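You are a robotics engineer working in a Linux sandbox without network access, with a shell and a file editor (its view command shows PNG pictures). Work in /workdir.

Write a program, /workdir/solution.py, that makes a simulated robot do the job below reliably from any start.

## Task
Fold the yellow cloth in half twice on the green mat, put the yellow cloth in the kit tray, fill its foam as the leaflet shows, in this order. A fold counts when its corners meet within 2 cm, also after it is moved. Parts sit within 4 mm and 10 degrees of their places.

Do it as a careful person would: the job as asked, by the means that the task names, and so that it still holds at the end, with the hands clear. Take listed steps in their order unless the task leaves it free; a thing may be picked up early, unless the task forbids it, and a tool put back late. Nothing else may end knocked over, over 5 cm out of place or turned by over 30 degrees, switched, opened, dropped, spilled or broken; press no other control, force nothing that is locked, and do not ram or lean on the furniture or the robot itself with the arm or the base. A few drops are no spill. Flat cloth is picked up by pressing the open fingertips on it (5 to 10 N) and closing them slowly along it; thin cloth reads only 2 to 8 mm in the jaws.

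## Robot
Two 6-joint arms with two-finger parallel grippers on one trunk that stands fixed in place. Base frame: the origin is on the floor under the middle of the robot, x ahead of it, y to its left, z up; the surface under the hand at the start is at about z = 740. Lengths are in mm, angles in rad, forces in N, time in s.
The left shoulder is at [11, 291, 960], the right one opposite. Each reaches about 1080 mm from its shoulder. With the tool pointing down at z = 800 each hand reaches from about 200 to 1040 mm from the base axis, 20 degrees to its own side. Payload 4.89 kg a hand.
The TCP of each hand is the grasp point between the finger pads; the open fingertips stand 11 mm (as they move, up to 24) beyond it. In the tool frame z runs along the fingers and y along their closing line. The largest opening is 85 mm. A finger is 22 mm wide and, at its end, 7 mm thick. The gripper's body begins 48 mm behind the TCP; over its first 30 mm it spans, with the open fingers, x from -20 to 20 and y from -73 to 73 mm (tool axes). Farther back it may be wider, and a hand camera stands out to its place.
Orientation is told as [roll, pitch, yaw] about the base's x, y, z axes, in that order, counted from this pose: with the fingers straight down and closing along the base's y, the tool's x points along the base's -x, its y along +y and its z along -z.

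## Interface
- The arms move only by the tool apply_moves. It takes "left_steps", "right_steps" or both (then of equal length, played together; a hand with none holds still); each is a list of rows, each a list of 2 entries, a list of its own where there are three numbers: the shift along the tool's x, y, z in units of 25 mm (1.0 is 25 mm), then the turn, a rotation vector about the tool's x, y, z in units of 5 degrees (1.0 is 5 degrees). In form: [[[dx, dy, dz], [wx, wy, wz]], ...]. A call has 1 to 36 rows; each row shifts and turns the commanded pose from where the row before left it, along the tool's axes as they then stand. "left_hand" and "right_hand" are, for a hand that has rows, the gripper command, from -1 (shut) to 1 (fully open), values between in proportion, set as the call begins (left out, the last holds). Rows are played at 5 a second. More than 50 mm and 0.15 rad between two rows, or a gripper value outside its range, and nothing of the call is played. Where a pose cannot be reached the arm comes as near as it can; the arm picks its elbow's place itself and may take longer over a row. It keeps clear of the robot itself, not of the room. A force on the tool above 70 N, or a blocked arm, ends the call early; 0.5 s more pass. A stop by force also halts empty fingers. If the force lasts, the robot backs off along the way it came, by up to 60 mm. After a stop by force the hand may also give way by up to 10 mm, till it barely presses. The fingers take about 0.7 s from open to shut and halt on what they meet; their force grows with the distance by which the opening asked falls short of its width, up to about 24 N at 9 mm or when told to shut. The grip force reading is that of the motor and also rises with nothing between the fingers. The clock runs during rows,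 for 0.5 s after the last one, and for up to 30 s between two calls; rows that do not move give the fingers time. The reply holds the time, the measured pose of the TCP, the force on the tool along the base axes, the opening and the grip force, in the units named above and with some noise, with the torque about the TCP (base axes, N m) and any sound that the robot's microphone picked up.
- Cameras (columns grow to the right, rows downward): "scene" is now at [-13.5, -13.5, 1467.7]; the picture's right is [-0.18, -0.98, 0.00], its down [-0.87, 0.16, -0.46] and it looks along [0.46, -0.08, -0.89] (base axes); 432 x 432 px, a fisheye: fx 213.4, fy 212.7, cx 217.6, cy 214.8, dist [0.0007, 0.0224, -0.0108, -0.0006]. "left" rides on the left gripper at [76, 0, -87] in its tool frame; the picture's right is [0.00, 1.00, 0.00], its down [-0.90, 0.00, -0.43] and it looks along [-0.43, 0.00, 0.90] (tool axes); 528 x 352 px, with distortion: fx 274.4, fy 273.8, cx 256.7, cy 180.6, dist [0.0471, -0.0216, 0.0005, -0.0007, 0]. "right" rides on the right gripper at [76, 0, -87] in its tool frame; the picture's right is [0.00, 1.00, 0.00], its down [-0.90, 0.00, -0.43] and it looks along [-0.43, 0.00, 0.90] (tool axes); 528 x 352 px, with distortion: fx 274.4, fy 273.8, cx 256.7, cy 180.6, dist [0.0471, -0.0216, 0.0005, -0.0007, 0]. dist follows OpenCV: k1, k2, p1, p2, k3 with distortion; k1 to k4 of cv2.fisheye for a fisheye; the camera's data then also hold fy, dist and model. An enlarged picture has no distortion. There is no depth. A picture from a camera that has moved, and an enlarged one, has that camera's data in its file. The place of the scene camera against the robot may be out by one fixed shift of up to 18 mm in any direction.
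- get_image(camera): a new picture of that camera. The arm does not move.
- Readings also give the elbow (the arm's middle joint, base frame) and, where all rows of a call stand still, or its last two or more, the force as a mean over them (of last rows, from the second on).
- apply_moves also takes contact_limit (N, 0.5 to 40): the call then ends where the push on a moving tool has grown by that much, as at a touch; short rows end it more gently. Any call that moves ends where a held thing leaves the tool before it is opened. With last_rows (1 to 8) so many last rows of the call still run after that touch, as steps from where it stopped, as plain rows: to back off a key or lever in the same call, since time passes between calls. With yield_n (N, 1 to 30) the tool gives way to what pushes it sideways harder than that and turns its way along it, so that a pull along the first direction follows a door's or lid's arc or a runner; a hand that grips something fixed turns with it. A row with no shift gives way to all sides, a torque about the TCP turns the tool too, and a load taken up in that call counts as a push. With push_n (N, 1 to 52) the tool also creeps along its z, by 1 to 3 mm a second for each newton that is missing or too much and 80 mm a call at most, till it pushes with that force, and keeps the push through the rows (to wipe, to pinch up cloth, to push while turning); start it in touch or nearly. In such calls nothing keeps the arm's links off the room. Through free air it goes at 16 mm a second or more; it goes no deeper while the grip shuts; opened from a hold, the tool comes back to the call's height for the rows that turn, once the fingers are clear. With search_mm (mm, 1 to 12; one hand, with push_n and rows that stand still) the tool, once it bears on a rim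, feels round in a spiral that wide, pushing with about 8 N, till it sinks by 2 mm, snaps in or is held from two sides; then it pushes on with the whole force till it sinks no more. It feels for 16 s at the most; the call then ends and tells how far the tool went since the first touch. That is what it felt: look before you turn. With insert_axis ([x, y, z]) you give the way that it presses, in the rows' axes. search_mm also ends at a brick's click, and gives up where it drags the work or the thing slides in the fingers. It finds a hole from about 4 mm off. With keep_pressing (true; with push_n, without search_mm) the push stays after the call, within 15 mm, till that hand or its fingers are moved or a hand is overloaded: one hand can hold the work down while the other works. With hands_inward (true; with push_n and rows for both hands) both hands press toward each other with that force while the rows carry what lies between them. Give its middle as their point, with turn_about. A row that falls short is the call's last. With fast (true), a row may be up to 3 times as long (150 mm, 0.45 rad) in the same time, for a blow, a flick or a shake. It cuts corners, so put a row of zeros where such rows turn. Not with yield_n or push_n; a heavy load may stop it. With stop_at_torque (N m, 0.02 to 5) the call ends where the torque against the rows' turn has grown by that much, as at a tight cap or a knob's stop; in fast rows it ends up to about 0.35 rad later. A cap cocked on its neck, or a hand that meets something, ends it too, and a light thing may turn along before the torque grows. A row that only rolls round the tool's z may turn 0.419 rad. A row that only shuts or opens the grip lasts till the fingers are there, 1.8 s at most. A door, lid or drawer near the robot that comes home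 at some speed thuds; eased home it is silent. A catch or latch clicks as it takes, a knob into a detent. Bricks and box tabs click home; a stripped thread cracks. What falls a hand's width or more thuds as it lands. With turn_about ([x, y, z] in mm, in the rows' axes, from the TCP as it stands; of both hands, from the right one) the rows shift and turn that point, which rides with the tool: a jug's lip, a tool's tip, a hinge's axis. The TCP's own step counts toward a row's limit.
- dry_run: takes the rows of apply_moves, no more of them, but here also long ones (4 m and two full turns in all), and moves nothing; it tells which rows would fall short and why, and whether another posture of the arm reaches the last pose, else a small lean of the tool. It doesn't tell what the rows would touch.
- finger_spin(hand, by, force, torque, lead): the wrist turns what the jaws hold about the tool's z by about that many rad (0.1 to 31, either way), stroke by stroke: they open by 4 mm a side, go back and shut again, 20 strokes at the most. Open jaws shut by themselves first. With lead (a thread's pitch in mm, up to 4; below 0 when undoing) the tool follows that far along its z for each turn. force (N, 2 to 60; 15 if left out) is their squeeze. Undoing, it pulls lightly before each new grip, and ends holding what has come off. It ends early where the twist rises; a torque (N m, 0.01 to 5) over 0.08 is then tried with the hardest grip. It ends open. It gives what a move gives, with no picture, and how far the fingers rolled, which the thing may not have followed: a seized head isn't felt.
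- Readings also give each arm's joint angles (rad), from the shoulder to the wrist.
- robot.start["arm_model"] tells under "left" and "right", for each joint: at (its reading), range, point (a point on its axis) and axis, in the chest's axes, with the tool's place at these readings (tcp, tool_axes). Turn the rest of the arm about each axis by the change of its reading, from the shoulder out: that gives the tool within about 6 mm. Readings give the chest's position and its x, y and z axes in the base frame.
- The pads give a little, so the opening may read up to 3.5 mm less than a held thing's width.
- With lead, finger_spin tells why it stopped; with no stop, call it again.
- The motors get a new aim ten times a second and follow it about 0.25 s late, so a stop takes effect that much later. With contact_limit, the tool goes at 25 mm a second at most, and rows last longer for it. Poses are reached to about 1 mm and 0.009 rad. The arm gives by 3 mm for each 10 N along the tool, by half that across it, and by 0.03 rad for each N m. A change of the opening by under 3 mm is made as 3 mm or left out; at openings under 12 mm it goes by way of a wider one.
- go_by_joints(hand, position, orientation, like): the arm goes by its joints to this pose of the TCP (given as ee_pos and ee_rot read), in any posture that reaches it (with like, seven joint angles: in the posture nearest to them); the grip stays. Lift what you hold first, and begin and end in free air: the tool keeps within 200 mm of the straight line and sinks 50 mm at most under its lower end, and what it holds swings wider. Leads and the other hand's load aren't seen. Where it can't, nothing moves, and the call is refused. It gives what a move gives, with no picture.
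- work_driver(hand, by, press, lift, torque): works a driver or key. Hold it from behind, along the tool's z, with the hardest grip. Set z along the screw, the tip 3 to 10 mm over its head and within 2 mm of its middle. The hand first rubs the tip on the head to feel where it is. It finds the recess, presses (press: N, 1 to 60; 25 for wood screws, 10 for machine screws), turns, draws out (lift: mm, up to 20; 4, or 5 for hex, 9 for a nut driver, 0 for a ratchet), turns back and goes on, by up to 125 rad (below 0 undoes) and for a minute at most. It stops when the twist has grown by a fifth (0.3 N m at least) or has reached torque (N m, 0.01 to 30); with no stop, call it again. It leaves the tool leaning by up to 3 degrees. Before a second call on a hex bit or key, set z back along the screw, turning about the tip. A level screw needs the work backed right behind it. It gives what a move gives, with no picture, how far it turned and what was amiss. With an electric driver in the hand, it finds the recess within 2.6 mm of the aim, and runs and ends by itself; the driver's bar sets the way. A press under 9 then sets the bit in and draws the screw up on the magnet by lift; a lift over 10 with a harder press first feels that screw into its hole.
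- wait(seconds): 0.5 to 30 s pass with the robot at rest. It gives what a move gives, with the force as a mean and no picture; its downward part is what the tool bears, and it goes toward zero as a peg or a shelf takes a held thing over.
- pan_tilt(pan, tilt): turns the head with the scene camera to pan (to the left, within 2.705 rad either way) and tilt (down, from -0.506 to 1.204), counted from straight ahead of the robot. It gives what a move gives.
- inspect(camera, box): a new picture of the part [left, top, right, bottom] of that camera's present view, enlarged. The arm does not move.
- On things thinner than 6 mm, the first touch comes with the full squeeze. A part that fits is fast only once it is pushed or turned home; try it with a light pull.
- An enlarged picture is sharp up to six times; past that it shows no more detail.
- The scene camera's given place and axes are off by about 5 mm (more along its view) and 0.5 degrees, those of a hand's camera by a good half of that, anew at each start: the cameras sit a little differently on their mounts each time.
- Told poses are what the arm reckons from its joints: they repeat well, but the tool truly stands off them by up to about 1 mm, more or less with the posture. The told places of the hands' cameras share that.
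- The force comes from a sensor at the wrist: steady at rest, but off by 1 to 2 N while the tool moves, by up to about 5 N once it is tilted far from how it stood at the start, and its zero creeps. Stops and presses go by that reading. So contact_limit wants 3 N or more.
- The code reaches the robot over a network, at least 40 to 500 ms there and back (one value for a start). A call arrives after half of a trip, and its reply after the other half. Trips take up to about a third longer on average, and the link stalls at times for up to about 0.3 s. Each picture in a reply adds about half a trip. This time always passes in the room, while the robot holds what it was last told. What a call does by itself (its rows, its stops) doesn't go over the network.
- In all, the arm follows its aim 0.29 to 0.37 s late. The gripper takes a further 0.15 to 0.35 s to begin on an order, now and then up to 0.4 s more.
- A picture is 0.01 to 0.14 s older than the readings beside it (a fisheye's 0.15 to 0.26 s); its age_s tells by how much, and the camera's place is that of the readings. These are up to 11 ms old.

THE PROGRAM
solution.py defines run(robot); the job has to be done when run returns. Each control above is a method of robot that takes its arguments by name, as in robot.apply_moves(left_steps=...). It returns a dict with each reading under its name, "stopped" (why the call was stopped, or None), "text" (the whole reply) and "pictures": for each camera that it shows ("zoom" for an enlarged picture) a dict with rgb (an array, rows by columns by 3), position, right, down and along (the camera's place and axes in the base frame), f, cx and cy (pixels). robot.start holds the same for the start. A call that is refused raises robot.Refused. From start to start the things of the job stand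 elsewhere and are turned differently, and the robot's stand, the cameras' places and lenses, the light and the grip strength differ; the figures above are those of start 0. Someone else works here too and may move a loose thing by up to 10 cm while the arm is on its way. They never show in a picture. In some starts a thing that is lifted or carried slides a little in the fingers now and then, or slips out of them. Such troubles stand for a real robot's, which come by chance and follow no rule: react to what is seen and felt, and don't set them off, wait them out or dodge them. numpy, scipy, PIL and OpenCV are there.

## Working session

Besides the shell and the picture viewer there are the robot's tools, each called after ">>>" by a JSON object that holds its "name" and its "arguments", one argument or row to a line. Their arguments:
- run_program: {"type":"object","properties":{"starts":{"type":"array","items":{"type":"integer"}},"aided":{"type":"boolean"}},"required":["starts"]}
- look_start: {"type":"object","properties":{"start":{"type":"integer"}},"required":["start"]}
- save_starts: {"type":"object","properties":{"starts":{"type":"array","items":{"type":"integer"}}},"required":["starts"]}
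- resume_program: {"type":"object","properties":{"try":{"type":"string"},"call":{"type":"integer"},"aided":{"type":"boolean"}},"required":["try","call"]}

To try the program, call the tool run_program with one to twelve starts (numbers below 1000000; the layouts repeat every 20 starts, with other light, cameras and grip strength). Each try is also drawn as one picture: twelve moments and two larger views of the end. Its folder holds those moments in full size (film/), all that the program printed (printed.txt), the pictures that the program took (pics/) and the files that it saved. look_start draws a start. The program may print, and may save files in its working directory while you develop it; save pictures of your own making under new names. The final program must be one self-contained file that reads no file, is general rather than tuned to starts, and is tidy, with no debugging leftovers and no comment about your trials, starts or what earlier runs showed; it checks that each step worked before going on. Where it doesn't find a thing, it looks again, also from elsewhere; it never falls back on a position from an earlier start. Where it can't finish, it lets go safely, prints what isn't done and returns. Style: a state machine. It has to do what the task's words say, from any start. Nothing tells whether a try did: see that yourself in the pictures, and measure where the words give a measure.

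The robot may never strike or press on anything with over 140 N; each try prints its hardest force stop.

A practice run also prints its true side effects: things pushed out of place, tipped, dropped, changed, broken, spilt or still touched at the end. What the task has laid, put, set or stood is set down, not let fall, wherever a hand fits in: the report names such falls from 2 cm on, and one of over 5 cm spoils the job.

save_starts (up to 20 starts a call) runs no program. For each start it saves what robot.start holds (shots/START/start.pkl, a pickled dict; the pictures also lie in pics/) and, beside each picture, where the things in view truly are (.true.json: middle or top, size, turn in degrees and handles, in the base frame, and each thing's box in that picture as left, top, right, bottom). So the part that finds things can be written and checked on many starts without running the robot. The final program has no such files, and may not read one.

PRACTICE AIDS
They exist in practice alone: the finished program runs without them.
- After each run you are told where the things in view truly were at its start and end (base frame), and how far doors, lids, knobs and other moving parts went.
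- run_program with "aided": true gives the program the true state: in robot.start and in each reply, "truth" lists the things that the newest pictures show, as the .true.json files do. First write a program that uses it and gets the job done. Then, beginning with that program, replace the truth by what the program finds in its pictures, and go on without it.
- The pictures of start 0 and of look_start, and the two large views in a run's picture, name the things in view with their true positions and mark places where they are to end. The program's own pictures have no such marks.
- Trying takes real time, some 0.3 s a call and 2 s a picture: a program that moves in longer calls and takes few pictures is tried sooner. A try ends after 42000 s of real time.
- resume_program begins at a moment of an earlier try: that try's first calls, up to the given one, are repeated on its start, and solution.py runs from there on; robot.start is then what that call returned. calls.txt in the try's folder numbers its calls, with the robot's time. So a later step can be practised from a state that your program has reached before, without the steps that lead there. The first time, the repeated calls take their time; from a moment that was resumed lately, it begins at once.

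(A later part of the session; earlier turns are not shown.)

```bash
cd /workdir && tail -60 solution.py
```

```text
# ---- dev wrapper
import sys as _sys, os as _os, time as _time, pickle as _pickle, traceback as _tb
np.set_printoptions(precision=1,suppress=True,linewidth=200,legacy='1.25')
_LOG=None; _RES=None; SPY=None
def LOG(*a):
    print(*a,file=_LOG,flush=True)
def DEV(*a):
    a=[round(float(v),1) if isinstance(v,float) and abs(v)>1 else v for v in a]
    if SPY is None: return print(*a)
    print(SPY.n,*a,file=_RES,flush=True); LOG('##',*a)
def TRUE():
    C=SPY.corners()
    return f"{C.astype(int).tolist()} top {SPY.truth['yellow cloth']['top_z']:.0f} sp {max(norm(p-q) for p in C for q in C):.0f}".replace(', ',',') if len(C) else ''
class Spy:
    def __init__(s,r):
        s._r=r; s.start=dict(r.start); s.Refused=r.Refused; s.n=0; s.t0=_time.time(); s.truth={}; s._t(r.start); s.hist=[]; s.time=0
        if 'arm_model' not in s.start or 'left_ee_pos' not in s.start:
            s.start=dict(s.wait(seconds=0.5)); s.start['arm_model']=_pickle.load(open('/workdir/shots/0/start.pkl','rb'))['arm_model']
    def _t(s,r):
        for t in r.get('truth') or []: s.truth[t['name']+('_top' if 'top' in t else '')]=t
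    def corners(s):
        return np.array(s.truth['yellow cloth']['own_corners']) if 'yellow cloth' in s.truth else np.zeros((0,3))
    def __getattr__(s,name):
        def call(**kw):
            st=[f.name for f in _tb.extract_stack()[:-1] if f.name not in('play','follow','go','shift','rest','run','_run','<module>','call','_run_code','_run_module_as_main','main')][-3:]
            r=getattr(s._r,name)(**kw); s.n+=1; s._t(r); s.time=r.get('time',s.time)
            o={k:(len(v) if k.endswith('steps') else (round(v,2) if isinstance(v,float) else v)) for k,v in kw.items()}
            line=f"{s.n} t={s.time} r={_time.time()-s.t0:.0f} {'>'.join(st)} {name if name!='apply_moves' else ''} {str(o).replace(chr(39),'')}"
            for h in HANDS:
                if h+'_steps' in kw and h+'_ee_pos' in r:
                    line+=f"\n     {h[0]} {r[h+'_ee_pos']} {np.degrees(r[h+'_ee_rot'])} F{r[h+'_contact_force']} w{r[h+'_width']} g{r[h+'_grasp_force']}"
            if r.get('stopped'): line+='\n     STOP '+r['stopped'][:160]
            for l in r['text'].split('\n'):
                if 'sound' in l or 'heard' in l or 'reach' in l or 'search' in l or name=='dry_run': line+='\n     '+l
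            if name=='apply_moves' and r.get('truth') and len(s.corners()): line+="\n     C "+TRUE()
            LOG(line)
            for p in r.get('pictures',{}).values():
                _pickle.dump(dict(pic=p,truth=dict(s.truth),reading=s.hist[-1] if s.hist else None,where=st),open(f'p{s.n:03d}.pkl','wb'))
            if 'left_ee_pos' in r: s.hist=[{k:v for k,v in r.items() if k!='pictures'}]
            return r
        return call
def SAVE(plan,name,marks=()):
    if SPY is None: return
    o=np.clip(plan.rgb,0,255).astype(np.uint8).copy()
    for ms,col in((SPY.corners(),(255,0,0)),(marks,(0,0,255))):
        for q in ms: cv2.circle(o,tuple(int(round(v)) for v in ((np.array(q[:2])-plan.origin)/plan.step)[::-1]),5,col,2)
    cv2.imwrite(f'o{SPY.n:03d}_{name}.png',o[::-1,::-1,::-1])
SHOTS=[]
def SHOT(name):
    for h in SHOTS:
        r=SPY.inspect(camera=h,box=[137,160,377,310]); cv2.imwrite(f'o{SPY.n:03d}_{name}.png',r['pictures']['zoom']['rgb'][::-1,::-1,::-1])
_run=run
def run(robot):
    global _LOG,_RES,SPY
    _LOG=open('log.txt','w'); _RES=open('res.txt','w'); SPY=Spy(robot); LOG(_os.getcwd())
    try: _run(SPY)
    except StepFailed as e: DEV('FAILED',e)
def TRUTH(p):
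    t=SPY.truth.get(p.name); return f"T{t['centre']} {t['yaw']} {t['tilt']}".replace('.0','') if t else ''
```

```bash
cd /workdir && cat src/40_cloth.py
```

```text
# ------------------------------------------------------------------- cloth

class Pair:
    """Both hands side by side on the cloth; its frame lies midway between them."""

    def __init__(self, left, right, splay=0.0, yaws=(-90.0, 90.0)):
        self.frame = Frame((left + right) / 2, bearing(left - right) - 90)
        self.half = norm(left - right) / 2
        self.splay = dict(zip(HANDS, np.broadcast_to(splay, 2)))
        self.yaws = dict(zip(HANDS, yaws))

    def space(self, half):
        """Set the hands so far from the middle, the wrists splayed where they would be too near each other."""
        self.half, self.splay = half, dict.fromkeys(HANDS, np.interp(half, (40, 90), (14, 0)))

    def poses(self, frame, height, lean=0.0):
        """The hands about a frame, at a height over the mat, the wrists leaned back."""
        poses = {}
        for hand in HANDS:
            axes = leaned(tool(frame.yaw + self.yaws[hand]), SIDE[hand] * frame.left, self.splay[hand])
            poses[hand] = at(frame.point(0, SIDE[hand] * self.half), MAT + height), leaned(axes, -frame.ahead, lean)
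        return poses

    def along(self, frame, stations):
        """The path through stations (ahead of a frame, height, lean)."""
        return [self.poses(frame.moved(ahead), height, lean) for ahead, height, lean in stations]

    def toward(self, goal, share):
        """A frame part of the way from the pair's own to another one."""
        start = self.frame
        return Frame(start.origin + share * (goal.origin - start.origin), start.yaw + share * wrap(goal.yaw - start.yaw))

    def carried(self, goal, heights, leans):
        """The path to another frame, with the heights and leans spread evenly along it."""
        return [self.poses(self.toward(goal, share), *(np.interp(share, np.linspace(0, 1, len(values)), values)
                                                       for values in (heights, leans))) for share in np.linspace(0, 1, 9)]


def to_upper_finger(axes):
    return axes[:, 1] * np.sign(axes[2, 1])


def edge_point(outline, frame, left=0.0):
    """Where the outline ends straight ahead of a frame, so far to the left."""
    local = frame.local(outline)
    near = local[np.abs(local[:, 1] - left) < 6]
    if not len(near):
        raise StepFailed("the cloth has an odd shape")
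    return frame.point(near[:, 0].max(), left)


def chord(outline, frame, left=0.0):
    """Where the outline ends ahead of a frame and behind it, so far to the left."""
    return edge_point(outline, frame, left), edge_point(outline, frame.moved(0, 0, 180), -left)


def along_edges(outline, corner, distance):
    """The points of the outline so far from a corner, to either side."""
    start = np.roll(outline, -np.argmin(np.linalg.norm(outline - corner, axis=1)), 0)
    return np.array([side[np.argmax(np.linalg.norm(side - corner, axis=1) > distance)] for side in (start, start[::-1])])


def bluntness(outline, outward, depth=12.0):
    """How much of a square corner's tip the outline lacks."""
    local = Frame(extreme(outline, heading(outward)), outward).local(outline)
    return np.ptp(local[local[:, 0] > -depth, 1]) / 2 - depth


def step_width(outline, yaw):
    """How far apart two corners lie, if they make a step in the outline."""
    ends = [extreme(outline, heading(yaw + turn)) for turn in (20, 70)]
    depth = max(-cv2.pointPolygonTest(np.float32(outline), point.tolist(), True) for point in np.linspace(*ends, 11))
    return norm(ends[0] - ends[1]) - 3 if depth > 4 else 0.0


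def top_layer_gap(plan, yaw):
    """From the outermost corner in a close view to the top layer: the largest yellow patch that no edge crosses."""
    cloth = yellow(plan.rgb) & plan.seen
    outlines = plan.outlines(cloth, 400)
    if outlines:
        grey = np.log(plan.rgb[..., :2].sum(2) + 20)
        any_edge = np.hypot(*slopes(cv2.GaussianBlur(grey, (0, 0), 2)))
        side_edge = np.abs(slopes(cv2.GaussianBlur(grey, (0, 0), 1.5, sigmaY=6))[0])
        hem_line = np.abs(cv2.Sobel(cv2.GaussianBlur(grey, (0, 0), 6, sigmaY=1.2), cv2.CV_32F, 0, 2, ksize=5))
        smooth = [edge < times * np.median(edge[cloth]) for edge, times in ((any_edge, 3.5), (side_edge, 5), (hem_line, 5))]
        tops = plan.outlines(cv2.morphologyEx(np.uint8(cloth & np.all(smooth, 0)), cv2.MORPH_OPEN, disc(31)), 200)
        if tops:
            corner = Frame(extreme(outlines[0], heading(yaw + 60)), yaw)
            SAVE(plan, "gap", [corner.origin, *tops[0][::40]])
            return max(np.linalg.norm(corner.local(tops[0]) * (1.2, 1), axis=1).min() - 1.5, step_width(outlines[0], yaw))
    return np.inf


class Cloth:
    """Opening, folding and stowing the cloth."""

    MET = 18.0          # the widest gap between the corners that will do
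    FOLDED = 167, 163   # the folded cloth is longer or wider only if its halves lie shifted
    FLAP = 48.0         # a pleat this far from the hem falls open again by its weight
    INSET = 13.0        # of a pinch from the side
    FREE_END = 55.0     # of the first fold beyond the right hand, for the left to take
    CORNER, NEAR_HINGE = 135.0, 26.0    # where the hands hold the first fold, from the second
    PAGE_TURN = ((6, -89, 46, 35, 3, 18), (24, -71, 70, 28, 9, 32), (55, -38, 80, 25, 15, 55), (71, -2, 75, 23, 15, 78),
                 (68, 33, 65, 25, 8, 106), (50, 57, 50, 32, 2, 140), (25, 72, 34, 42, 0, 170), (6, 82, 22, 45, 0, 180))
    SWING = (1, 0, -2) + (2, 0, -2) * 5 + (1,) + (0,) * 6
    LAYING = ((230, 137, 30), (180, 128, 30), (140, 118, 30), (100, 106, 30), (75, 92, 30),
              (45, 60, 30), (27, 28, 33), (16, 14, 35), (0, 12, 35))

    def __init__(self, arms, eyes, mat):
        self.arms, self.eyes, self.mat = arms, eyes, mat
        self.home = Frame((min(mat.origin[0] - 65, 675), max(mat.origin[1] - 75, 20)), mat.yaw)
        self.hang = {1: self.home.moved(-105), -1: self.home.moved(810 - self.home.origin[0])}   # by the way it is laid
        self.fold = Frame((mat.origin[0] - 145, min(mat.origin[1] - 30, 110)), mat.yaw)
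        self.on_mat = mat, 215
        self.place = mat.origin
        self.outline = None
        self.allowed_curl = 7.0     # of a corner; more is put up with if it does not come out
        self.trail = mat.ahead      # the side that trailed when it was last laid, and so lies open

    @property
    def hand(self):
        """The hand on the cloth's side."""
        return "left" if self.place[1] > -110 else "right"

    def look(self, distance=420.0, thickness=2.0):
        for _ in range(4):
            picture = self.eyes.look(self.hand, at(self.place, MAT), distance)
            plan = Plan(picture, self.place, 260, MAT + thickness)
            outlines = plan.outlines(yellow(plan.rgb), 5000)
            if not outlines:
                self.place = self.eyes.survey(yellow, 5000)
                continue
            aim, self.place, self.outline = self.place, centroid(outlines[0]), outlines[0]
            if norm(self.place - aim) < 45:
                DEV("look", round(area(self.outline)), box(self.outline)[1].round(), box(self.outline)[0].yaw, TRUE())
                SAVE(plan, "look")
                return
        raise StepFailed("the cloth is not in full view")

    def check_hold(self, hands=HANDS):
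        if not all(self.arms.EMPTY < self.arms.width(hand) < 14 for hand in hands):
            raise StepFailed("the cloth is not in the fingers")

    def press(self, poses, opening, force):
        """Set the open fingertips on the cloth; tells the force readings that go with that press."""
        self.arms.travel({hand: (tip + 30 * UP, axes) for hand, (tip, axes) in poses.items()}, opening, MAT + 110)
        self.arms.rest(poses, 2)
        wanted = {hand: self.arms.force(hand)[2] + force for hand in poses}
        self.arms.follow([{hand: (tip - drawn_back(opening) * UP, axes) for hand, (tip, axes) in poses.items()}], speed=100)
        if not any(self.arms.bear(wanted, opening, opening) < max(1, 0.3 * count) for count in range(14)):
            raise StepFailed("the fingertips do not rest on the cloth")
        DEV("  pressed", {h: round(self.arms.tip(h)[2] - MAT + drawn_back(opening), 1) for h in poses})
        return wanted

    def tighten(self, hands):
        """Jaws that have halted on loose cloth squeeze fully only on a new order."""
        slack = [hand for hand in hands if self.arms.squeeze(hand) < 15]
        if slack:
            self.arms.rest(slack, 1, 3.1)
            self.arms.rest(slack, 1, 0)

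    def shut(self, hands):
        self.arms.rest(hands, 1, 0)
        self.tighten(hands)

    def pinch(self, poses, openings, force=3.5):
        """Pinch up the top layer, closing the pressed fingertips step by step; a hand that misses tries the next opening."""
        for opening in openings:
            wanted = self.press(poses, opening, force)
            steps = [*np.linspace(opening, 14, round((opening - 14) / 9) + 1), 0]
            for before, after in zip(steps, steps[1:]):
                self.arms.bear(wanted, before, after)
            self.arms.nudge(dict.fromkeys(poses, 1.5 * UP))
            self.tighten(poses)
            DEV("  take", {h: (self.arms.width(h), self.arms.squeeze(h)) for h in poses}, TRUE())
            poses = {hand: pose for hand, pose in poses.items() if self.arms.width(hand) < self.arms.EMPTY}
            if not poses:
                return
        raise StepFailed("the fingers did not catch the cloth")

    def let_go(self):
        """Open the jaws at once, so that the pleat in them springs out, and leave upward."""
        self.arms.rest(HANDS, 5, 70)
        self.arms.follow([{hand: self.arms.body.raised(hand, *self.arms.poses()[hand], MAT + 70) for hand in HANDS}], speed=120)

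    def set_down(self):
        """Lay whatever the fingers still hold aloft on the mat, trailing, and let it go."""
        hands = [hand for hand in HANDS if self.arms.EMPTY < self.arms.width(hand) < 14 and self.arms.tip(hand)[2] > MAT + 30]
        if hands:
            for hand in set(HANDS) - set(hands):
                self.arms.shift([hand], vec(0, 40 * SIDE[hand], 20))
                self.arms.travel({hand: self.arms.PARK[hand]})
            middle = np.mean([self.arms.tip(hand) for hand in hands], 0)
            onward = 1 if middle[0] < self.home.origin[0] else -1
            points = at(self.home.origin, max(middle[2], MAT + 60)), at(self.home.point(130 * onward, 0), MAT + 15)
            self.arms.follow([{hand: (self.arms.tip(hand) + point - middle, self.arms.axes(hand)) for hand in hands}
                              for point in points], speed=120)
            self.place, self.trail = self.home.origin, -onward * self.home.ahead
        self.let_go()

    def corners(self, outward, fan=45.0):
        return [extreme(self.outline, heading(outward + turn)) for turn in (fan, -fan)]

    def draw_near(self):
        """Drag the cloth toward the robot, till both hands reach its far end."""
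        way = unit(vec(200, 0) - self.place)
        ends = list(zip(HANDS, self.corners(0)))
        pull = next((pull for pull in range(0, 250, 10)
                     if all(self.arms.body.reaches(hand, at(end + pull * way, MAT + 130), tool()) for hand, end in ends)), 250) + 40
        self.drag({"left": self.place}, way, pull, 50)
        self.trail = -way

    def drag(self, spots, way, distance, opening=30):
        """Draw the cloth along under pressed fingertips; what is tucked under on the trailing side rolls out."""
        self.press({hand: (at(spot, MAT + 3), tool(wrap(bearing(way), 180))) for hand, spot in spots.items()}, opening, 6)
        self.arms.shift(spots, at(distance * way, 0), speed=70, push_n=7)
        DEV("  dragged", [self.arms.force(h) for h in spots], TRUE())
        self.arms.nudge(dict.fromkeys(spots, 30 * UP), opening + 4)
        self.place = self.place + distance * way

    def smooth(self):
        """Drag the laid cloth by its near edge, and then by its left edge unless it is flat already."""
        self.look()
        out, size = box(self.outline, 180)
        if self.trail @ out.ahead < 0 or size[1] < 0.85 * CLOTH or area(self.outline) < 0.6 * CLOTH ** 2:
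            return
        right, left = self.corners(out.yaw)
        corner, past_tray = Frame(left, out.yaw), heading(min(out.yaw, self.mat.yaw + 183))
        self.drag({hand: edge_point(self.outline, corner, run) - 28 * out.ahead
                   for hand, run in zip(HANDS, (42, max(corner.local(right)[1] - 45, 205)))}, past_tray, 135)
        self.look()
        if not self.lies_open():
            out = box(self.outline, 90)[0]
            self.drag({"left": edge_point(self.outline, out, -10) - 24 * out.ahead}, out.ahead, 120, 78)

    def lies_open(self):
        """Whether the cloth makes its full square, with no pleat in it and no corner tucked in."""
        frame, size = box(self.outline)
        diagonals = sum(np.ptp(self.outline @ heading(frame.yaw + turn)) for turn in (45, -45))
        if area(self.outline) < 0.93 * CLOTH ** 2 or any(abs(size - CLOTH) > 14) or diagonals < 2.66 * CLOTH:
            return False
        across, *spans = (norm(np.subtract(*chord(self.outline, frame.moved(0, 0, turn), left)))
                          for turn, left in product((90, 0), (0, 120, -120)))
        tuck = max(bluntness(self.outline, frame.yaw + turn) for turn in (45, 135, 225, 315))
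        DEV("  diagonals", diagonals, "across", across, "spans", np.round(spans), "tuck", [round(bluntness(self.outline, frame.yaw + turn), 1) for turn in (135, 225, 315, 45)])
        return across > CLOTH - 6.5 and min(spans) > CLOTH - 21 and tuck < 14

    def curled_corners(self, limit):
        """Which way the blunt ones of the two far corners point."""
        yaw = box(self.outline)[0].yaw
        return [yaw + turn for turn in (45, -45) if bluntness(self.outline, yaw + turn) > limit]

    def uncurl(self):
        """Stroke the far corners flat; once they are inside the folds, nothing shows them or gets at them."""
        for outward in self.curled_corners(6):
            corner, axes = Frame(extreme(self.outline, heading(outward)), outward), tool(wrap(outward - 90, 180))
            self.arms.travel({"left": (at(corner.point(-35, 0), MAT + 30), axes)}, 0, MAT + 110)
            self.arms.follow([{"left": (at(corner.point(run, 0), MAT + height), axes)} for run, height in ((-35, 5), (-15, 3), (20, 3))],
                             speed=25, contact_limit=5)
            DEV("  stroked", outward, TRUE())
            self.arms.nudge({"left": 30 * UP})
            self.look()
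        if self.curled_corners(self.allowed_curl) or not self.lies_open():
            self.allowed_curl += 2
            raise StepFailed("a corner stays curled")

    def lift_plans(self, corners):
        """Ways to take two corners and hang the cloth over the mat: (grips, pair, direction to lay it, path)."""
        for ends, yaws in product(sorted((corners, corners[::-1]), key=lambda ends: -ends[0][1]),
                                  ((-90, 90), (90, 90), (-90, -90))):
            inward = unit(self.place - (ends[0] + ends[1]) / 2)
            sides = [unit(extreme(along_edges(self.outline, corner, 60), inward) - corner) for corner in ends]
            spots = [corner + self.FLAP * side + self.INSET * left_of(side) * np.sign(left_of(side) @ (self.place - corner))
                     for corner, side in zip(ends, sides)]
            pair = Pair(*spots, yaws=yaws)
            pair.space(pair.half)
            onward = -np.sign(pair.frame.ahead @ inward)
            grips = {hand: (at(spot, MAT + 4), leaned(tool(bearing(-onward * side) + pair.yaws[hand]),
                                                      SIDE[hand] * pair.frame.left, pair.splay[hand]))
                     for hand, spot, side in zip(HANDS, spots, sides)}
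            start = {hand: (tip + 60 * UP, axes) for hand, (tip, axes) in grips.items()}
            pair.frame = pair.frame.moved(-40 * onward)
            path = pair.carried(self.hang[onward], (120, 215, 275, 290), (0, 0 if onward > 0 else 22))
            if self.arms.body.gap(start) > 2 * self.arms.LEAST_GAP and self.arms.can_follow(path, start, 10):
                yield grips, pair, onward, path

    def shake_out(self):
        """Lift the cloth by the ends of the edge that trailed, let it hang taut and lay it down trailing."""
        for _ in range(3):
            plan = next(self.lift_plans(self.corners(box(self.outline, bearing(self.trail))[0].yaw, 50)), None)
            if plan:
                break
            self.draw_near()
            self.look()
        else:
            raise StepFailed("the hands do not both reach the cloth")
        grips, pair, onward, path = plan
        self.pinch(grips, (50, 56, 62))
        self.arms.follow(path)
        hang, lean = self.hang[onward], 0 if onward > 0 else 22
        pair.space(145)
        self.arms.follow([pair.poses(hang, 290, lean)], speed=20, contact_limit=3)
        pair.space(norm(self.arms.tip("left") - self.arms.tip("right")) / 2 - 1)
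        DEV("  gap", round(2 * pair.half + 2), onward, [self.arms.width(h) for h in HANDS], TRUE())
        self.arms.follow([pair.poses(hang.moved(onward * run), height, lean if height > 180 else 10) for run, height in
                          ((-15, 255), (30, 212), (160, 75), (240, 28), (320, 10))], speed=150)
        self.arms.rest(HANDS, 4, 26)
        beyond = pair.poses(hang.moved(onward * 365), 0, 10)
        self.arms.follow([{hand: self.arms.body.raised(hand, *beyond[hand], MAT + height) for hand in HANDS}
                          for height in (16, 60)], speed=90)
        self.place, self.trail = hang.point(onward * 215, 0), -onward * hang.ahead

    def hang_and_lay(self, pair, goal):
        """Let the held cloth hang and swing, so that its layers line up, and lay it down trailing."""
        self.arms.nudge(dict.fromkeys(HANDS, at(24 * pair.frame.ahead, 0)), shares=self.SWING)
        self.arms.follow(pair.carried(goal.moved(235), (175, 147), (10, 30)), speed=150)
        self.arms.rest(HANDS, 2)
        DEV("  hangs", [self.arms.width(h) for h in HANDS], TRUE())
        self.check_hold()
        self.arms.follow(pair.along(goal, self.LAYING), speed=90)
        DEV("  laid", TRUE())
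        self.place, self.trail = goal.point(60, 0), goal.ahead

    def fold_once(self):
        """Lift the middle line till both halves hang together and lay them down; both hands keep their hold."""
        frame = box(self.outline)[0]
        middle = Pair(*(np.mean(chord(self.outline, frame, left), 0) for left in (90, -90))).frame
        left, right = chord(self.outline, middle.moved(0, 0, 90))
        curled = (CLOTH - norm(left - right)) / 2       # under the right edge
        pair = Pair(left - self.INSET * middle.left, right + (self.FREE_END - curled) * middle.left, yaws=(-90, -90))
        self.pinch(pair.poses(pair.frame, 2), (39, 42, 45), 5)
        self.arms.follow([pair.poses(pair.frame, 20), pair.poses(pair.frame, 175, 10)], speed=110)
        self.hang_and_lay(pair, self.fold.moved(0, CLOTH / 2 - self.INSET - pair.half))

    def on_fold(self, hand, ahead, left, height, lean=45.0, aside=0.0, turn=0.0):
        """A hand's pose about the middle of the first fold, with its wrist leaned back and aside to the left."""
        axes = leaned(tool(self.fold.yaw - 90 + turn), self.fold.left, aside)
        return {hand: (at(self.fold.point(ahead, left), MAT + height), leaned(axes, -self.fold.ahead, lean))}

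    def gape(self, hands, opening, next_opening):
        """Open or close leaned jaws so that the lower finger stays in its place."""
        openings = np.linspace(opening, next_opening, int(abs(next_opening - opening) / 18) + 2)
        for before, after in zip(openings, openings[1:]):
            self.arms.nudge({hand: (after - before) / 2 * to_upper_finger(self.arms.axes(hand))
                             + (drawn_back(after) - drawn_back(before)) * self.arms.axes(hand)[:, 2] for hand in hands}, after)

    def fold_twice(self):
        """The right hand turns its half over like a page and hands its end to the left, which presses both ends together."""
        self.gape(["left"], 3, 14)
        self.arms.follow([self.on_fold("left", 3, self.CORNER, 12, aside=34)], speed=60)
        self.gape(["left"], 14, 66)
        self.arms.follow([self.on_fold("right", *station) for station in self.PAGE_TURN], speed=110)
        self.arms.follow([self.on_fold("right", 5, 102, 18, turn=180)], speed=60)
        self.check_hold(["right"])
        SHOT("over")
        self.gape(["left"], 66, 14)
        self.shut(["left"])
        DEV("  met", [self.arms.width(h) for h in HANDS], TRUE())
        self.check_hold()

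    def square_up(self):
        """The right hand runs along its edge to the second fold, and both lay the cloth down anew."""
        self.arms.rest(["right"], 1, 14)
        self.arms.follow([self.on_fold("right", 3, left, 14, turn=180) for left in (85, self.NEAR_HINGE)], speed=50)
        self.shut(["right"])
        self.regrip(self.on_fold("left", 3, self.CORNER, 11, aside=12))
        DEV("  zipped", [self.arms.width(h) for h in HANDS], TRUE())
        SHOT("zipped")
        pair = Pair(self.fold.point(0, self.CORNER), self.fold.point(0, self.NEAR_HINGE), (12, 0))
        goal, pair.frame = pair.frame, pair.frame.moved(110)
        self.arms.follow(pair.along(goal, ((10, 40, 40), (50, 110, 30), (110, 175, 10))), speed=110)
        self.hang_and_lay(pair, goal)

    def regrip(self, poses):
        self.arms.rest(poses, 1, 12)
        self.arms.follow([poses], speed=50)
        self.shut(poses)
        self.check_hold(poses)

    def leave(self):
        """Let the folded cloth go, with its held corner bent up a little, so that a finger gets under it again."""
        self.arms.rest(["right"], 1, 14)
        self.arms.follow([self.on_fold("right", *station, 35, turn=180) for station in ((-2, 38, 14), (-25, 38, 45), (-40, -40, 70))], speed=60)
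        self.regrip(self.on_fold("left", -5, self.CORNER, 11, 35))
        self.arms.follow([self.on_fold("left", 2, self.CORNER, 8, 0), self.on_fold("left", 6, self.CORNER, 7, -20)], speed=60)
        self.arms.rest(["left"], 1, 16)
        self.arms.shift(["left"], 30 * UP, speed=60)

    def check_folded(self, within, slack=0.0):
        """See that the cloth makes a square of half its side, inside a (frame, half size)."""
        self.look(300, 4)
        size = box(self.outline)[1]
        if any(size < CLOTH / 2 - 11) or any(size - slack > self.FOLDED) or area(self.outline) < 0.88 * size.prod():
            raise StepFailed("the cloth does not lie folded")
        if np.abs(within[0].local(self.outline)).max() > within[1]:
            raise StepFailed("the cloth is not in its place")

    def open_corner(self):
        """The frame at the folded cloth's corner where its own four corners meet."""
        yaw = box(self.outline, bearing(self.trail))[0].yaw
        return Frame(self.corners(yaw, 55)[0], yaw)

    def corner_gap(self, within, slack=0.0):
        self.check_folded(within, slack)
        corner = self.open_corner()
        middle = at(corner.point(-22, -24), MAT + 3)
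        self.eyes.aim(self.hand, middle, 230, corner.yaw - 80, 30)
        plan = Plan(self.eyes.close_up(self.hand, middle), middle, 42, middle[2], 0.2)
        DEV("  gap seen", top_layer_gap(plan, corner.yaw), TRUE())
        return top_layer_gap(plan, corner.yaw)

    def pat_corners(self):
        """Press the four corners down on each other."""
        corner = self.open_corner()
        tip, axes = at(corner.point(-14, -14), MAT), tool(corner.yaw)
        self.arms.travel({self.hand: (tip + 40 * UP, axes)}, 0, MAT + 60)
        self.arms.follow([{self.hand: (tip, axes)}], speed=25, contact_limit=8)
        DEV("  pat", self.arms.tip(self.hand)[2] - MAT, self.arms.force(self.hand), TRUE())
        self.arms.nudge({self.hand: 40 * UP})
        DEV("  patted", TRUE())

    def draw_top(self, gap):
        """Draw the top layer with one fingertip toward the other, a stop beside the cloth, too near for the rest to arch."""
        side, opening = self.open_corner().moved(-45, 0, 90), np.clip(gap + 12, 32, 48)
        axes = leaned(tool(side.yaw - 90), side.ahead, np.degrees(2.5 / (opening - 8)))
        stop = at(edge_point(self.outline, side) + 3 * side.ahead, MAT + 2.2)
        tip = stop + opening / 2 * to_upper_finger(axes) + drawn_back(opening) * axes[:, 2]
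        self.arms.travel({self.hand: (tip + 35 * UP, axes)}, opening, MAT + 60)
        self.arms.follow([{self.hand: (tip, axes)}], speed=25, contact_limit=4)
        self.arms.rest([self.hand], 1, opening - 8)
        self.gape([self.hand], opening - 8, 16)
        DEV("  drawn", opening, self.arms.tip(self.hand)[2] - MAT, self.arms.force(self.hand), TRUE())
        self.arms.nudge({self.hand: 35 * UP})

    def even_out(self, within):
        """Bring the corners of the folded cloth together, and see that they meet."""
        gap = self.corner_gap(within, slack=6)
        self.pat_corners()
        for enough in (11, 14, self.MET):
            self.draw_top(gap)
            gap = self.corner_gap(within)
            if gap < enough:
                return
        raise StepFailed("the cloth's corners do not meet")

    def scoop(self, inset, splay):
        """Turn the first fold up with a fingertip of each hand, go down behind it and shut the jaws.

        The left hand is so far in from the open side, and leaned outward by the splay.
        """
        def lower_finger_at(ahead, height, lean=8.0):
            return {hand: (tip + opening / 2 * to_upper_finger(axes) + drawn_back(opening) * axes[:, 2] + error[hand] * UP, axes)
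                    for hand, (tip, axes) in pair.poses(pair.frame.moved(ahead), height, lean).items()}

        frame = box(self.outline, bearing(-self.trail))[0]
        right, left = (frame.local(corner)[1] for corner in self.corners(frame.yaw, 60))
        pair = Pair(edge_point(self.outline, frame, left + inset), edge_point(self.outline, frame, right - 26), (splay, 10))
        opening, error = 66, dict.fromkeys(HANDS, 0)
        self.press(lower_finger_at(-7, 2 + drawn_back(opening)), opening, 2.5)
        error = {hand: max(self.arms.tip(hand)[2] - tip[2], -1) for hand, (tip, _) in lower_finger_at(-7, 1).items()}
        for stations in ([(-7, 2.5)], [(4, 2)], [(7, 9), (12.5, 14)], [(12.5, 2.5)], [(12, 4.5, 28)]):
            self.arms.follow([lower_finger_at(*station) for station in stations], speed=25)
        self.gape(HANDS, opening, 14)
        self.shut(HANDS)
        SHOT("shut")
        DEV("  shut", [self.arms.width(h) for h in HANDS], TRUE())
        return pair

    def holds_all_layers(self, pair):
        """Whether both hands hold the cloth and none of it has stayed on the mat under the left one."""
        behind = [[at(pair.frame.point(ahead, pair.half - right), MAT) for ahead in range(4, 24)] for right in range(-10, 40)]
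        rgb, seen = sample(self.eyes.picture("left"), behind)
        DEV("  behind", yellow(rgb).mean(), seen.mean(), [self.arms.width(h) for h in HANDS])
        return (yellow(rgb) & seen).mean() < 0.1 and min(map(self.arms.width, HANDS)) > self.arms.EMPTY

    def lift_folded(self):
        """Take the folded cloth by its first fold. A top half that comes alone is put back so that the other one shows."""
        self.check_folded(self.on_mat)
        for inset, splay in ((17, 0), (32, 3), (40, 6), (24, 0)):
            pair = self.scoop(inset, splay)
            with suppress(HoldLost):
                self.arms.follow([pair.poses(pair.frame.moved(32), 45, 30)], speed=80)
            if self.holds_all_layers(pair):
                return pair
            self.arms.follow([pair.poses(pair.frame.moved(17), 9, 28)], speed=60)
            self.arms.rest(HANDS, 1, 18)
            self.arms.follow(pair.along(pair.frame, ((-5, 14, 28), (-15, 50, 28))), speed=60)
            self.even_out(self.on_mat)
        raise StepFailed("the fingers do not get under the folded cloth")

    def stow(self, bay):
        """Draw the folded cloth over the foam into the tray."""
        pair = self.lift_folded()
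        pair.frame = pair.frame.moved(80)
        self.arms.follow(pair.carried(bay.moved(170), (175, 200, 200, 185), (20, 45)), speed=120)
        self.arms.rest(HANDS, 2)
        DEV("  hangs", [self.arms.width(h) for h in HANDS], TRUE())
        self.check_hold()
        self.arms.follow(pair.along(bay, ((170, 170, 45), (130, 160, 42), (95, 143, 38), (60, 112, 35), (-5, 52, 25),
                                          (-40, 25, 12), (-53, 11, 4), (-65, 10, 0))), speed=70)
        self.arms.rest(HANDS, 1, 18)
        self.arms.shift(HANDS, 50 * UP, speed=60)
        self.place, self.trail = bay.origin, bay.ahead

    def fetch(self):
        """Bring the cloth back to the mat if it is at the tray, taking it lightly by its middle."""
        self.look()
        if self.mat.local(self.place)[1] > -230:
            return
        for height in (6, 3.5, 2):
            tip = at(self.place, MAT + height - drawn_back(60))
            self.arms.travel({self.hand: (tip + 50 * UP, tool())}, 60)
            self.arms.follow([{self.hand: (tip, tool())}], speed=25, contact_limit=4)
            for before, after in ((60, 45), (45, 30), (30, 14), (14, 0)):
                self.arms.nudge({self.hand: (drawn_back(before) - drawn_back(after)) * UP}, after)
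            self.tighten([self.hand])
            if self.arms.width(self.hand) > self.arms.EMPTY:
                self.arms.follow([{self.hand: self.arms.body.raised(self.hand, at(spot, 0), tool(), MAT + 270)}
                                  for spot in (self.place, self.hang[1].origin)], speed=150)
                self.set_down()
                return self.look()
            self.look()
        raise StepFailed("the fingers did not catch the cloth")
```

```bash
cd /workdir && cat src/60_job.py src/20_motion.py; cat dev/n5.py
```

```text
# ----------------------------------------------------------- state machine

State = namedtuple("State", "next on_failure visits result")

# Each state is a method of Job. It fails by raising, and may name another next state.
STATES = {
    "survey": State("inspect", "survey", 3, "finding the mat and the tray"),
    "release": State("inspect", "release", 12, None),
    "inspect": State("shake_out", "release", 30, None),
    "shake_out": State("smooth", "release", 22, None),
    "smooth": State("inspect", "release", 22, "opening the cloth"),
    "uncurl": State("fold_once", "shake_out", 12, None),
    "fold_once": State("fold_twice", "release", 6, "the first fold"),
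    "fold_twice": State("stow", "release", 6, "the second fold"),
    "stow": State("fill", "release", 4, "putting the cloth in the tray"),
    "fill": State("check", "fill", 16, "filling the foam"),
    "check": State(None, "check", 4, "the last check"),
}


class Job:
    def __init__(self, robot):
        self.arms = Arms(robot)
        self.eyes = Eyes(robot, self.arms)
        self.kit = Kit(self.arms, self.eyes)
        self.cloth = None

    @property
    def in_tray(self):
        return self.kit.bay, 106

    def survey(self):
        mat = self.eyes.find_mat(self.eyes.survey(mat_green, 40000))
        self.eyes.calibrate("left", mat.point(-90, -50))
        self.eyes.calibrate("right", mat.point(-100, -150))
        self.cloth = Cloth(self.arms, self.eyes, self.eyes.find_mat(mat.origin))
        DEV("mat", self.cloth.mat.origin, self.cloth.mat.yaw)
        self.kit.find_tray(mat)

    def release(self):
        self.cloth.set_down()

    def inspect(self):
        self.cloth.fetch()
        if self.cloth.lies_open():
            return "uncurl"

    def shake_out(self):
        self.cloth.shake_out()

    def smooth(self):
        self.cloth.smooth()

    def uncurl(self):
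        self.cloth.uncurl()

    def fold_once(self):
        self.cloth.fold_once()

    def fold_twice(self):
        self.cloth.fold_twice()
        self.cloth.square_up()
        self.cloth.leave()
        self.cloth.even_out(self.cloth.on_mat)

    def stow(self):
        self.kit.measure_tray()
        self.cloth.stow(self.kit.bay)
        self.kit.measure_tray()
        self.cloth.even_out(self.in_tray)

    def fill(self):
        for part in PARTS:
            if part not in self.kit.seated:
                self.kit.put_in(part)

    def check(self):
        view = self.kit.measure_tray()
        self.kit.seated = [part for part in PARTS if self.kit.shows_seated(view, part)]
        if len(self.kit.seated) < len(PARTS):
            return "fill"
        self.cloth.place = self.kit.bay.origin
        if self.cloth.corner_gap(self.in_tray) > self.cloth.MET:
            self.cloth.even_out(self.in_tray)

    def withdraw(self):
        """Put down what the hands hold and take them clear."""
        if self.cloth:
            self.cloth.set_down()
        self.arms.travel(self.arms.PARK, FULL_OPEN)

    def report(self, state):
        names = list(STATES)
        for name in names[names.index(state):]:
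            if STATES[name].result:
                print("Not done:", STATES[name].result)
        for part in PARTS:
            if part not in self.kit.seated:
                print("Not in the foam:", part.name)


def run(robot):
    job, state, visits = Job(robot), "survey", Counter()
    while state and visits[state] < STATES[state].visits:
        visits[state] += 1
        DEV("STATE", state, TRUE())
        try:
            state = getattr(job, state)() or STATES[state].next
        except (StepFailed, robot.Refused) as trouble:
            print(f"{state}: {trouble}")
            DEV("FAIL", state, trouble)
            state = STATES[state].on_failure
    with suppress(StepFailed, robot.Refused):
        job.withdraw()
    if state:
        job.report(state)
    else:
        print("The kit is packed.")
# ------------------------------------------------------------------ motion

def drawn_back(opening):
    """How far the fingertips stand behind their shut place."""
    return 13 * (max(opening - 12, 0) / (FULL_OPEN - 12)) ** 2.15


class Body:
    """Where the arms' links are for a pose of the tool."""

    def __init__(self, start):
        model = start["arm_model"]
        self.base = {hand: vec(*model[hand]["point"][0]) + start["chest position"] for hand in HANDS}
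        point, axis, tcp = (np.array(model["left"][key]) for key in ("point", "axis", "tcp"))
        self.upper_arm = norm(np.cross(point[3] - point[1], axis[1]))
        self.forearm = norm(point[4] - point[3])
        self.offset = abs((tcp - point[0]) @ axis[1])
        self.wrist = abs((point[6] - point[5]) @ axis[5])
        self.hand = abs((tcp - point[5]) @ axis[6]) + TIP
        self.wall = -np.inf     # y of the wall on the right, once it has been seen

    def swing(self, hand, tip, axes):
        """The direction in which the arm points."""
        out = (tip - self.hand * axes[:, 2] - self.base[hand])[:2]
        return bearing(out) + SIDE[hand] * np.degrees(np.arcsin(min(1.0, self.offset / norm(out))))

    def joints(self, hand, tip, axes):
        """The three wrist joints from the hand inward, and the elbow."""
        across = at(heading(self.swing(hand, tip, axes) + 90), 0)
        top = tip - self.hand * axes[:, 2]
        middle = top - self.wrist * unit(np.cross(axes[:, 2], across))
        inner = middle + SIDE[hand] * self.offset * across
        span = inner - self.base[hand]
        along = (self.upper_arm ** 2 - self.forearm ** 2 + span @ span) / (2 * norm(span))
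        rise = np.sqrt(max(self.upper_arm ** 2 - along ** 2, 0.0))
        return top, middle, inner, self.base[hand] + along * unit(span) + rise * np.cross(unit(span), across)

    def numbers(self, hand, tip, axes):
        """A pose as x, y, z, the yaw within the wrist's range, and the lean toward x and y."""
        lean = unit(-axes[:2, 2]) * np.degrees(np.arccos(min(1.0, -axes[2, 2])))
        yaw = bearing(-leaned(axes, lean, -norm(lean))[:2, 0])
        swing = self.swing(hand, tip, axes)
        return vec(*tip, swing + wrap(yaw - swing), *lean)

    @staticmethod
    def pose(numbers):
        return numbers[:3], leaned(tool(numbers[3]), numbers[4:], norm(numbers[4:]))

    def slack(self, hand, tip, axes):
        """How much farther the arm could stretch."""
        return self.upper_arm + self.forearm - 3 - norm(self.joints(hand, tip, axes)[2] - self.base[hand])

    def reaches(self, hand, tip, axes, margin=10.0):
        twist = self.numbers(hand, tip, axes)[3] - self.swing(hand, tip, axes)
        before_trunk = self.joints(hand, tip, axes)[1][0] - 115
        return min(self.slack(hand, tip, axes), 175 - abs(twist), before_trunk) > margin

    def raised(self, hand, tip, axes, height):
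        """A pose lifted to a height at least, and drawn in where that is too far for the arm."""
        tip = at(tip, max(tip[2], height))
        return tip + min(self.slack(hand, tip, axes) - 8, 0) * at(heading(self.swing(hand, tip, axes)), 0), axes

    def balls(self, hand, tip, axes):
        """Rows of x, y, z, radius that cover the arm from the elbow to the fingers."""
        top, middle, inner, elbow = self.joints(hand, tip, axes)
        links = [(tip - 190 * axes[:, 2], top - 20 * axes[:, 2]), (top, middle + 20 * unit(middle - top)),
                 (middle + 20 * unit(middle - inner), inner + 20 * unit(inner - middle)), (inner, elbow)]
        balls = [[*p, 56.0] for a, b in links for p in np.linspace(a, b, int(norm(b - a) / 25) + 2)]
        for x, y, z, radius in ((0, 0, 134, 42), (70, 0, 119, 35), (0, -48, 89, 25), (0, 48, 89, 25), (0, 0, 45, 17)):
            balls.append([*(tip + axes @ vec(x, y, -z)), radius])
        return np.array(balls)

    def gap(self, poses):
        """The least room that the arms have to each other and to the wall."""
        left, right = (self.balls(hand, *poses[hand]) for hand in HANDS)
        return min(room(left, right), (right[:, 1] - right[:, 3]).min() - self.wall)


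class Arms:
    """Moves given in the base frame, played as the robot's rows. A path is a list of {hand: pose}."""

    LEAST_GAP = 8.0
    TURN_RATE = 35.0
    EMPTY = 0.8         # shut jaws read less than this with nothing in them
    PARK = {hand: (vec(520, 340 * SIDE[hand] + 50, CLEAR + 60), tool(-40 * SIDE[hand])) for hand in HANDS}

    def __init__(self, robot):
        self.robot = robot
        self.reading = robot.start
        self.body = Body(robot.start)

    def axes(self, hand):
        return Rotation.from_euler("xyz", self.reading[hand + "_ee_rot"]).as_matrix() @ TOOL_DOWN

    def tip(self, hand):
        return self.reading[hand + "_ee_pos"] + TIP * self.axes(hand)[:, 2]

    def poses(self):
        return {hand: (self.tip(hand), self.axes(hand)) for hand in HANDS}

    def width(self, hand):
        return self.reading[hand + "_width"]

    def squeeze(self, hand):
        return self.reading[hand + "_grasp_force"]

    def force(self, hand):
        return vec(*self.reading[hand + "_contact_force"])

    def trace(self, path, speed=220.0, start=None):
        """Both hands' poses row by row, from where they are along a path, eased in and out."""
        stops = [start or self.poses()]
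        for poses in path:
            stops.append({**stops[-1], **poses})
        numbers = np.array([[self.body.numbers(hand, *stop[hand]) for hand in HANDS] for stop in stops])
        legs = np.diff(numbers, axis=0)
        times = np.maximum(np.linalg.norm(legs[..., :3], axis=2) / speed,
                           np.linalg.norm(legs[..., 3:], axis=2) / self.TURN_RATE).max(1) + 1e-4
        count = 1
        while True:
            pace = np.minimum(1.0, 0.4 * np.minimum(np.arange(count) + 1, count - np.arange(count)))
            if pace.sum() * ROW_TIME >= times.sum():
                break
            count += 1
        marks = np.interp(np.cumsum(pace) / pace.sum() * times.sum(), [0, *np.cumsum(times)], range(len(stops)))
        trace = [stops[0]]
        for mark in marks:
            leg = min(int(mark), len(legs) - 1)
            trace.append(dict(zip(HANDS, map(self.body.pose, numbers[leg] + (mark - leg) * legs[leg]))))
        return trace

    def is_free(self, trace):
        gaps = [self.body.gap(poses) for poses in trace]
        return min(gaps) > min(self.LEAST_GAP, gaps[0] - 3)

    def play(self, rows, opening=None, **options):
        """Play rows. A stop is told if the call asked for one, and fails the step otherwise."""
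        grips = {} if opening is None else {hand + "_hand": 2 * opening / FULL_OPEN - 1 for hand in rows}
        for first in range(0, max(map(len, rows.values())), MAX_ROWS):
            steps = {hand + "_steps": rows[hand][first:first + MAX_ROWS] for hand in rows}
            self.reading = self.robot.apply_moves(**steps, **grips, **options)
            if "out of reach" in self.reading["text"]:
                raise StepFailed("a pose is out of reach")
            if self.reading["stopped"]:
                if "left the tool" in self.reading["stopped"]:
                    raise HoldLost(self.reading["stopped"])
                if not options:
                    raise StepFailed(self.reading["stopped"])
                break
        return self.reading["stopped"]

    @staticmethod
    def row(before, after):
        (tip, axes), (new_tip, new_axes) = before, after
        shift = axes.T @ (new_tip - tip - TIP * (new_axes - axes)[:, 2])
        turn = Rotation.from_matrix(axes.T @ new_axes).as_rotvec(degrees=True)
        return [(shift / 25).tolist(), (turn / 5).tolist()]

    def follow(self, path, speed=220.0, opening=None, **options):
        """Move along a path; a stop for a lost hold ends the move only where jaws have come to be empty."""
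        trace = self.trace(path, speed)
        if not self.is_free(trace):
            raise StepFailed("the arms have no room")
        hands = [hand for hand in HANDS if any(hand in poses for poses in path)]
        holding = [hand for hand in hands if self.width(hand) > self.EMPTY]
        while len(trace) > 1:
            rows = {hand: [self.row(before[hand], after[hand]) for before, after in zip(trace, trace[1:])] for hand in hands}
            try:
                return self.play(rows, opening, **options)
            except HoldLost:
                if opening is None and any(self.width(hand) < self.EMPTY for hand in holding):
                    raise
            reached = np.argmin([sum(norm(poses[hand][0] - self.tip(hand)) for hand in hands) for poses in trace])
            trace = [self.poses(), *trace[reached + 1:]]

    def shift(self, hands, offset, **options):
        return self.follow([{hand: (self.tip(hand) + offset, self.axes(hand)) for hand in hands}], **options)

    def rest(self, hands, rows, opening=None):
        with suppress(HoldLost):
            self.play({hand: [STILL] * rows for hand in hands}, opening)

    def nudge(self, offsets, opening=None, shares=(1, 0, 0)):
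        """Shift each hand a little, row by row, and wait for steady readings."""
        rows = {hand: [[(share * self.axes(hand).T @ offset / 25).tolist(), [0, 0, 0]] for share in shares]
                for hand, offset in offsets.items()}
        with suppress(HoldLost):
            self.play(rows, opening)

    def bear(self, wanted, opening, next_opening):
        """Close fingertips a little and even out their press to the forces wanted; tells how far off it is then."""
        def excess(hand):
            return self.force(hand)[2] - wanted[hand]

        growth = drawn_back(opening) - drawn_back(next_opening)
        self.nudge({hand: (growth + excess(hand) / STIFFNESS) * UP for hand in wanted}, next_opening)
        return max(abs(excess(hand)) for hand in wanted)

    def can_stand(self, hand, tip, axes):
        """Whether a hand can come down to a pose while the other one is parked."""
        return (self.body.reaches(hand, at(tip, max(tip[2], CLEAR)), axes)
                and self.body.gap({**self.PARK, hand: (tip, axes)}) > self.LEAST_GAP + 4)

    def can_follow(self, path, start=None, margin=0.0):
        trace = self.trace(path, start=start)
        return self.is_free(trace) and all(self.body.reaches(hand, *poses[hand], margin) for poses in trace for hand in path[-1])

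    def travel(self, goals, opening=None, height=CLEAR):
        """Up, across and down to the goals, by a wider way where the arms would meet."""
        def raised(poses, aside=0.0):
            return {hand: self.body.raised(hand, poses[hand][0] + aside * vec(-1, SIDE[hand], 0), poses[hand][1], height)
                    for hand in goals}

        now = self.poses()
        one_first = ([{hand: pose}] for hand, pose in raised(goals).items())
        for way in ([], [raised(now, 60), raised(goals, 60)], *one_first, [self.PARK]):
            path = [raised(now), *way, raised(goals), goals]
            if self.can_follow(path):
                break
        self.follow(path, opening=opening)


def run(robot):
    a,e,c,bay,s=setup(robot)
    e.mount=_pickle.load(open('/workdir/data/mount122.pkl','rb'))
    c.look(); c.lies_open()
    old=c.curled_corners; c.curled_corners=lambda l:old(-9 if l==6 else l)
    c.uncurl(); c.fold_once(); c.fold_twice(); c.square_up(); c.leave(); c.even_out(c.on_mat); c.stow(bay); c.even_out((bay,106))
```

>>> {"name": "resume_program", "arguments": {
  "try": "188_start122",
  "call": 199,
  "aided": true
}}

```text
start 122: the program ran to its end; ended at 610 s after 134 calls; force stops 0; side effects: none; picture: runs/192_start122/film.png
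truly, at the start (base frame, mm): yellow cloth middle [789.0, 172.0, 758.0], its own corners [[770.0, 223.0, 749.0], [709.0, 186.0, 745.0], [861.0, 69.0, 745.0], [906.0, 220.0, 746.0]], 37% lying open; green mat top [725.0, 180.0, 744.0], turned 90.0 degrees; kit tray top [630.0, -190.0, 744.0], turned -90.0 degrees; blue spray bottle middle [625.0, -346.0, 789.0], turned 179.0 degrees; red primer bottle middle [770.0, -385.0, 774.0], turned 57.0 degrees; green wax tube middle [443.0, -239.0, 780.0], turned 16.0 degrees; pocket squeegee middle [559.0, -345.0, 789.0], turned -90.0 degrees; felt block middle [677.0, -472.0, 770.0], turned -126.0 degrees; kit tray middle [680.0, -190.0, 755.0], turned -90.0 degrees
truly, at the end (base frame, mm): yellow cloth middle [628.0, -191.0, 748.0], its own corners [[697.0, -123.0, 745.0], [700.0, -122.0, 753.0], [697.0, -118.0, 752.0], [694.0, -120.0, 750.0]], 25% lying open; green mat top [725.0, 180.0, 744.0], turned 90.0 degrees; kit tray top [630.0, -190.0, 744.0], turned -90.0 degrees; blue spray bottle middle [625.0, -346.0, 789.0], turned 179.0 degrees; red primer bottle middle [770.0, -385.0, 774.0], turned 57.0 degrees; green wax tube middle [443.0, -239.0, 780.0], turned 16.0 degrees; pocket squeegee middle [559.0, -345.0, 789.0], turned -90.0 degrees; felt block middle [677.0, -472.0, 770.0], turned -126.0 degrees; kit tray middle [680.0, -190.0, 755.0], turned -90.0 degrees; cleaning kit leaflet middle [959.0, -293.0, 873.0], turned -88.0 degrees; wax tin middle [480.0, 735.0, 748.0], turned -100.0 degrees; brush middle [580.0, 745.0, 749.0], turned -96.0 degrees
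```

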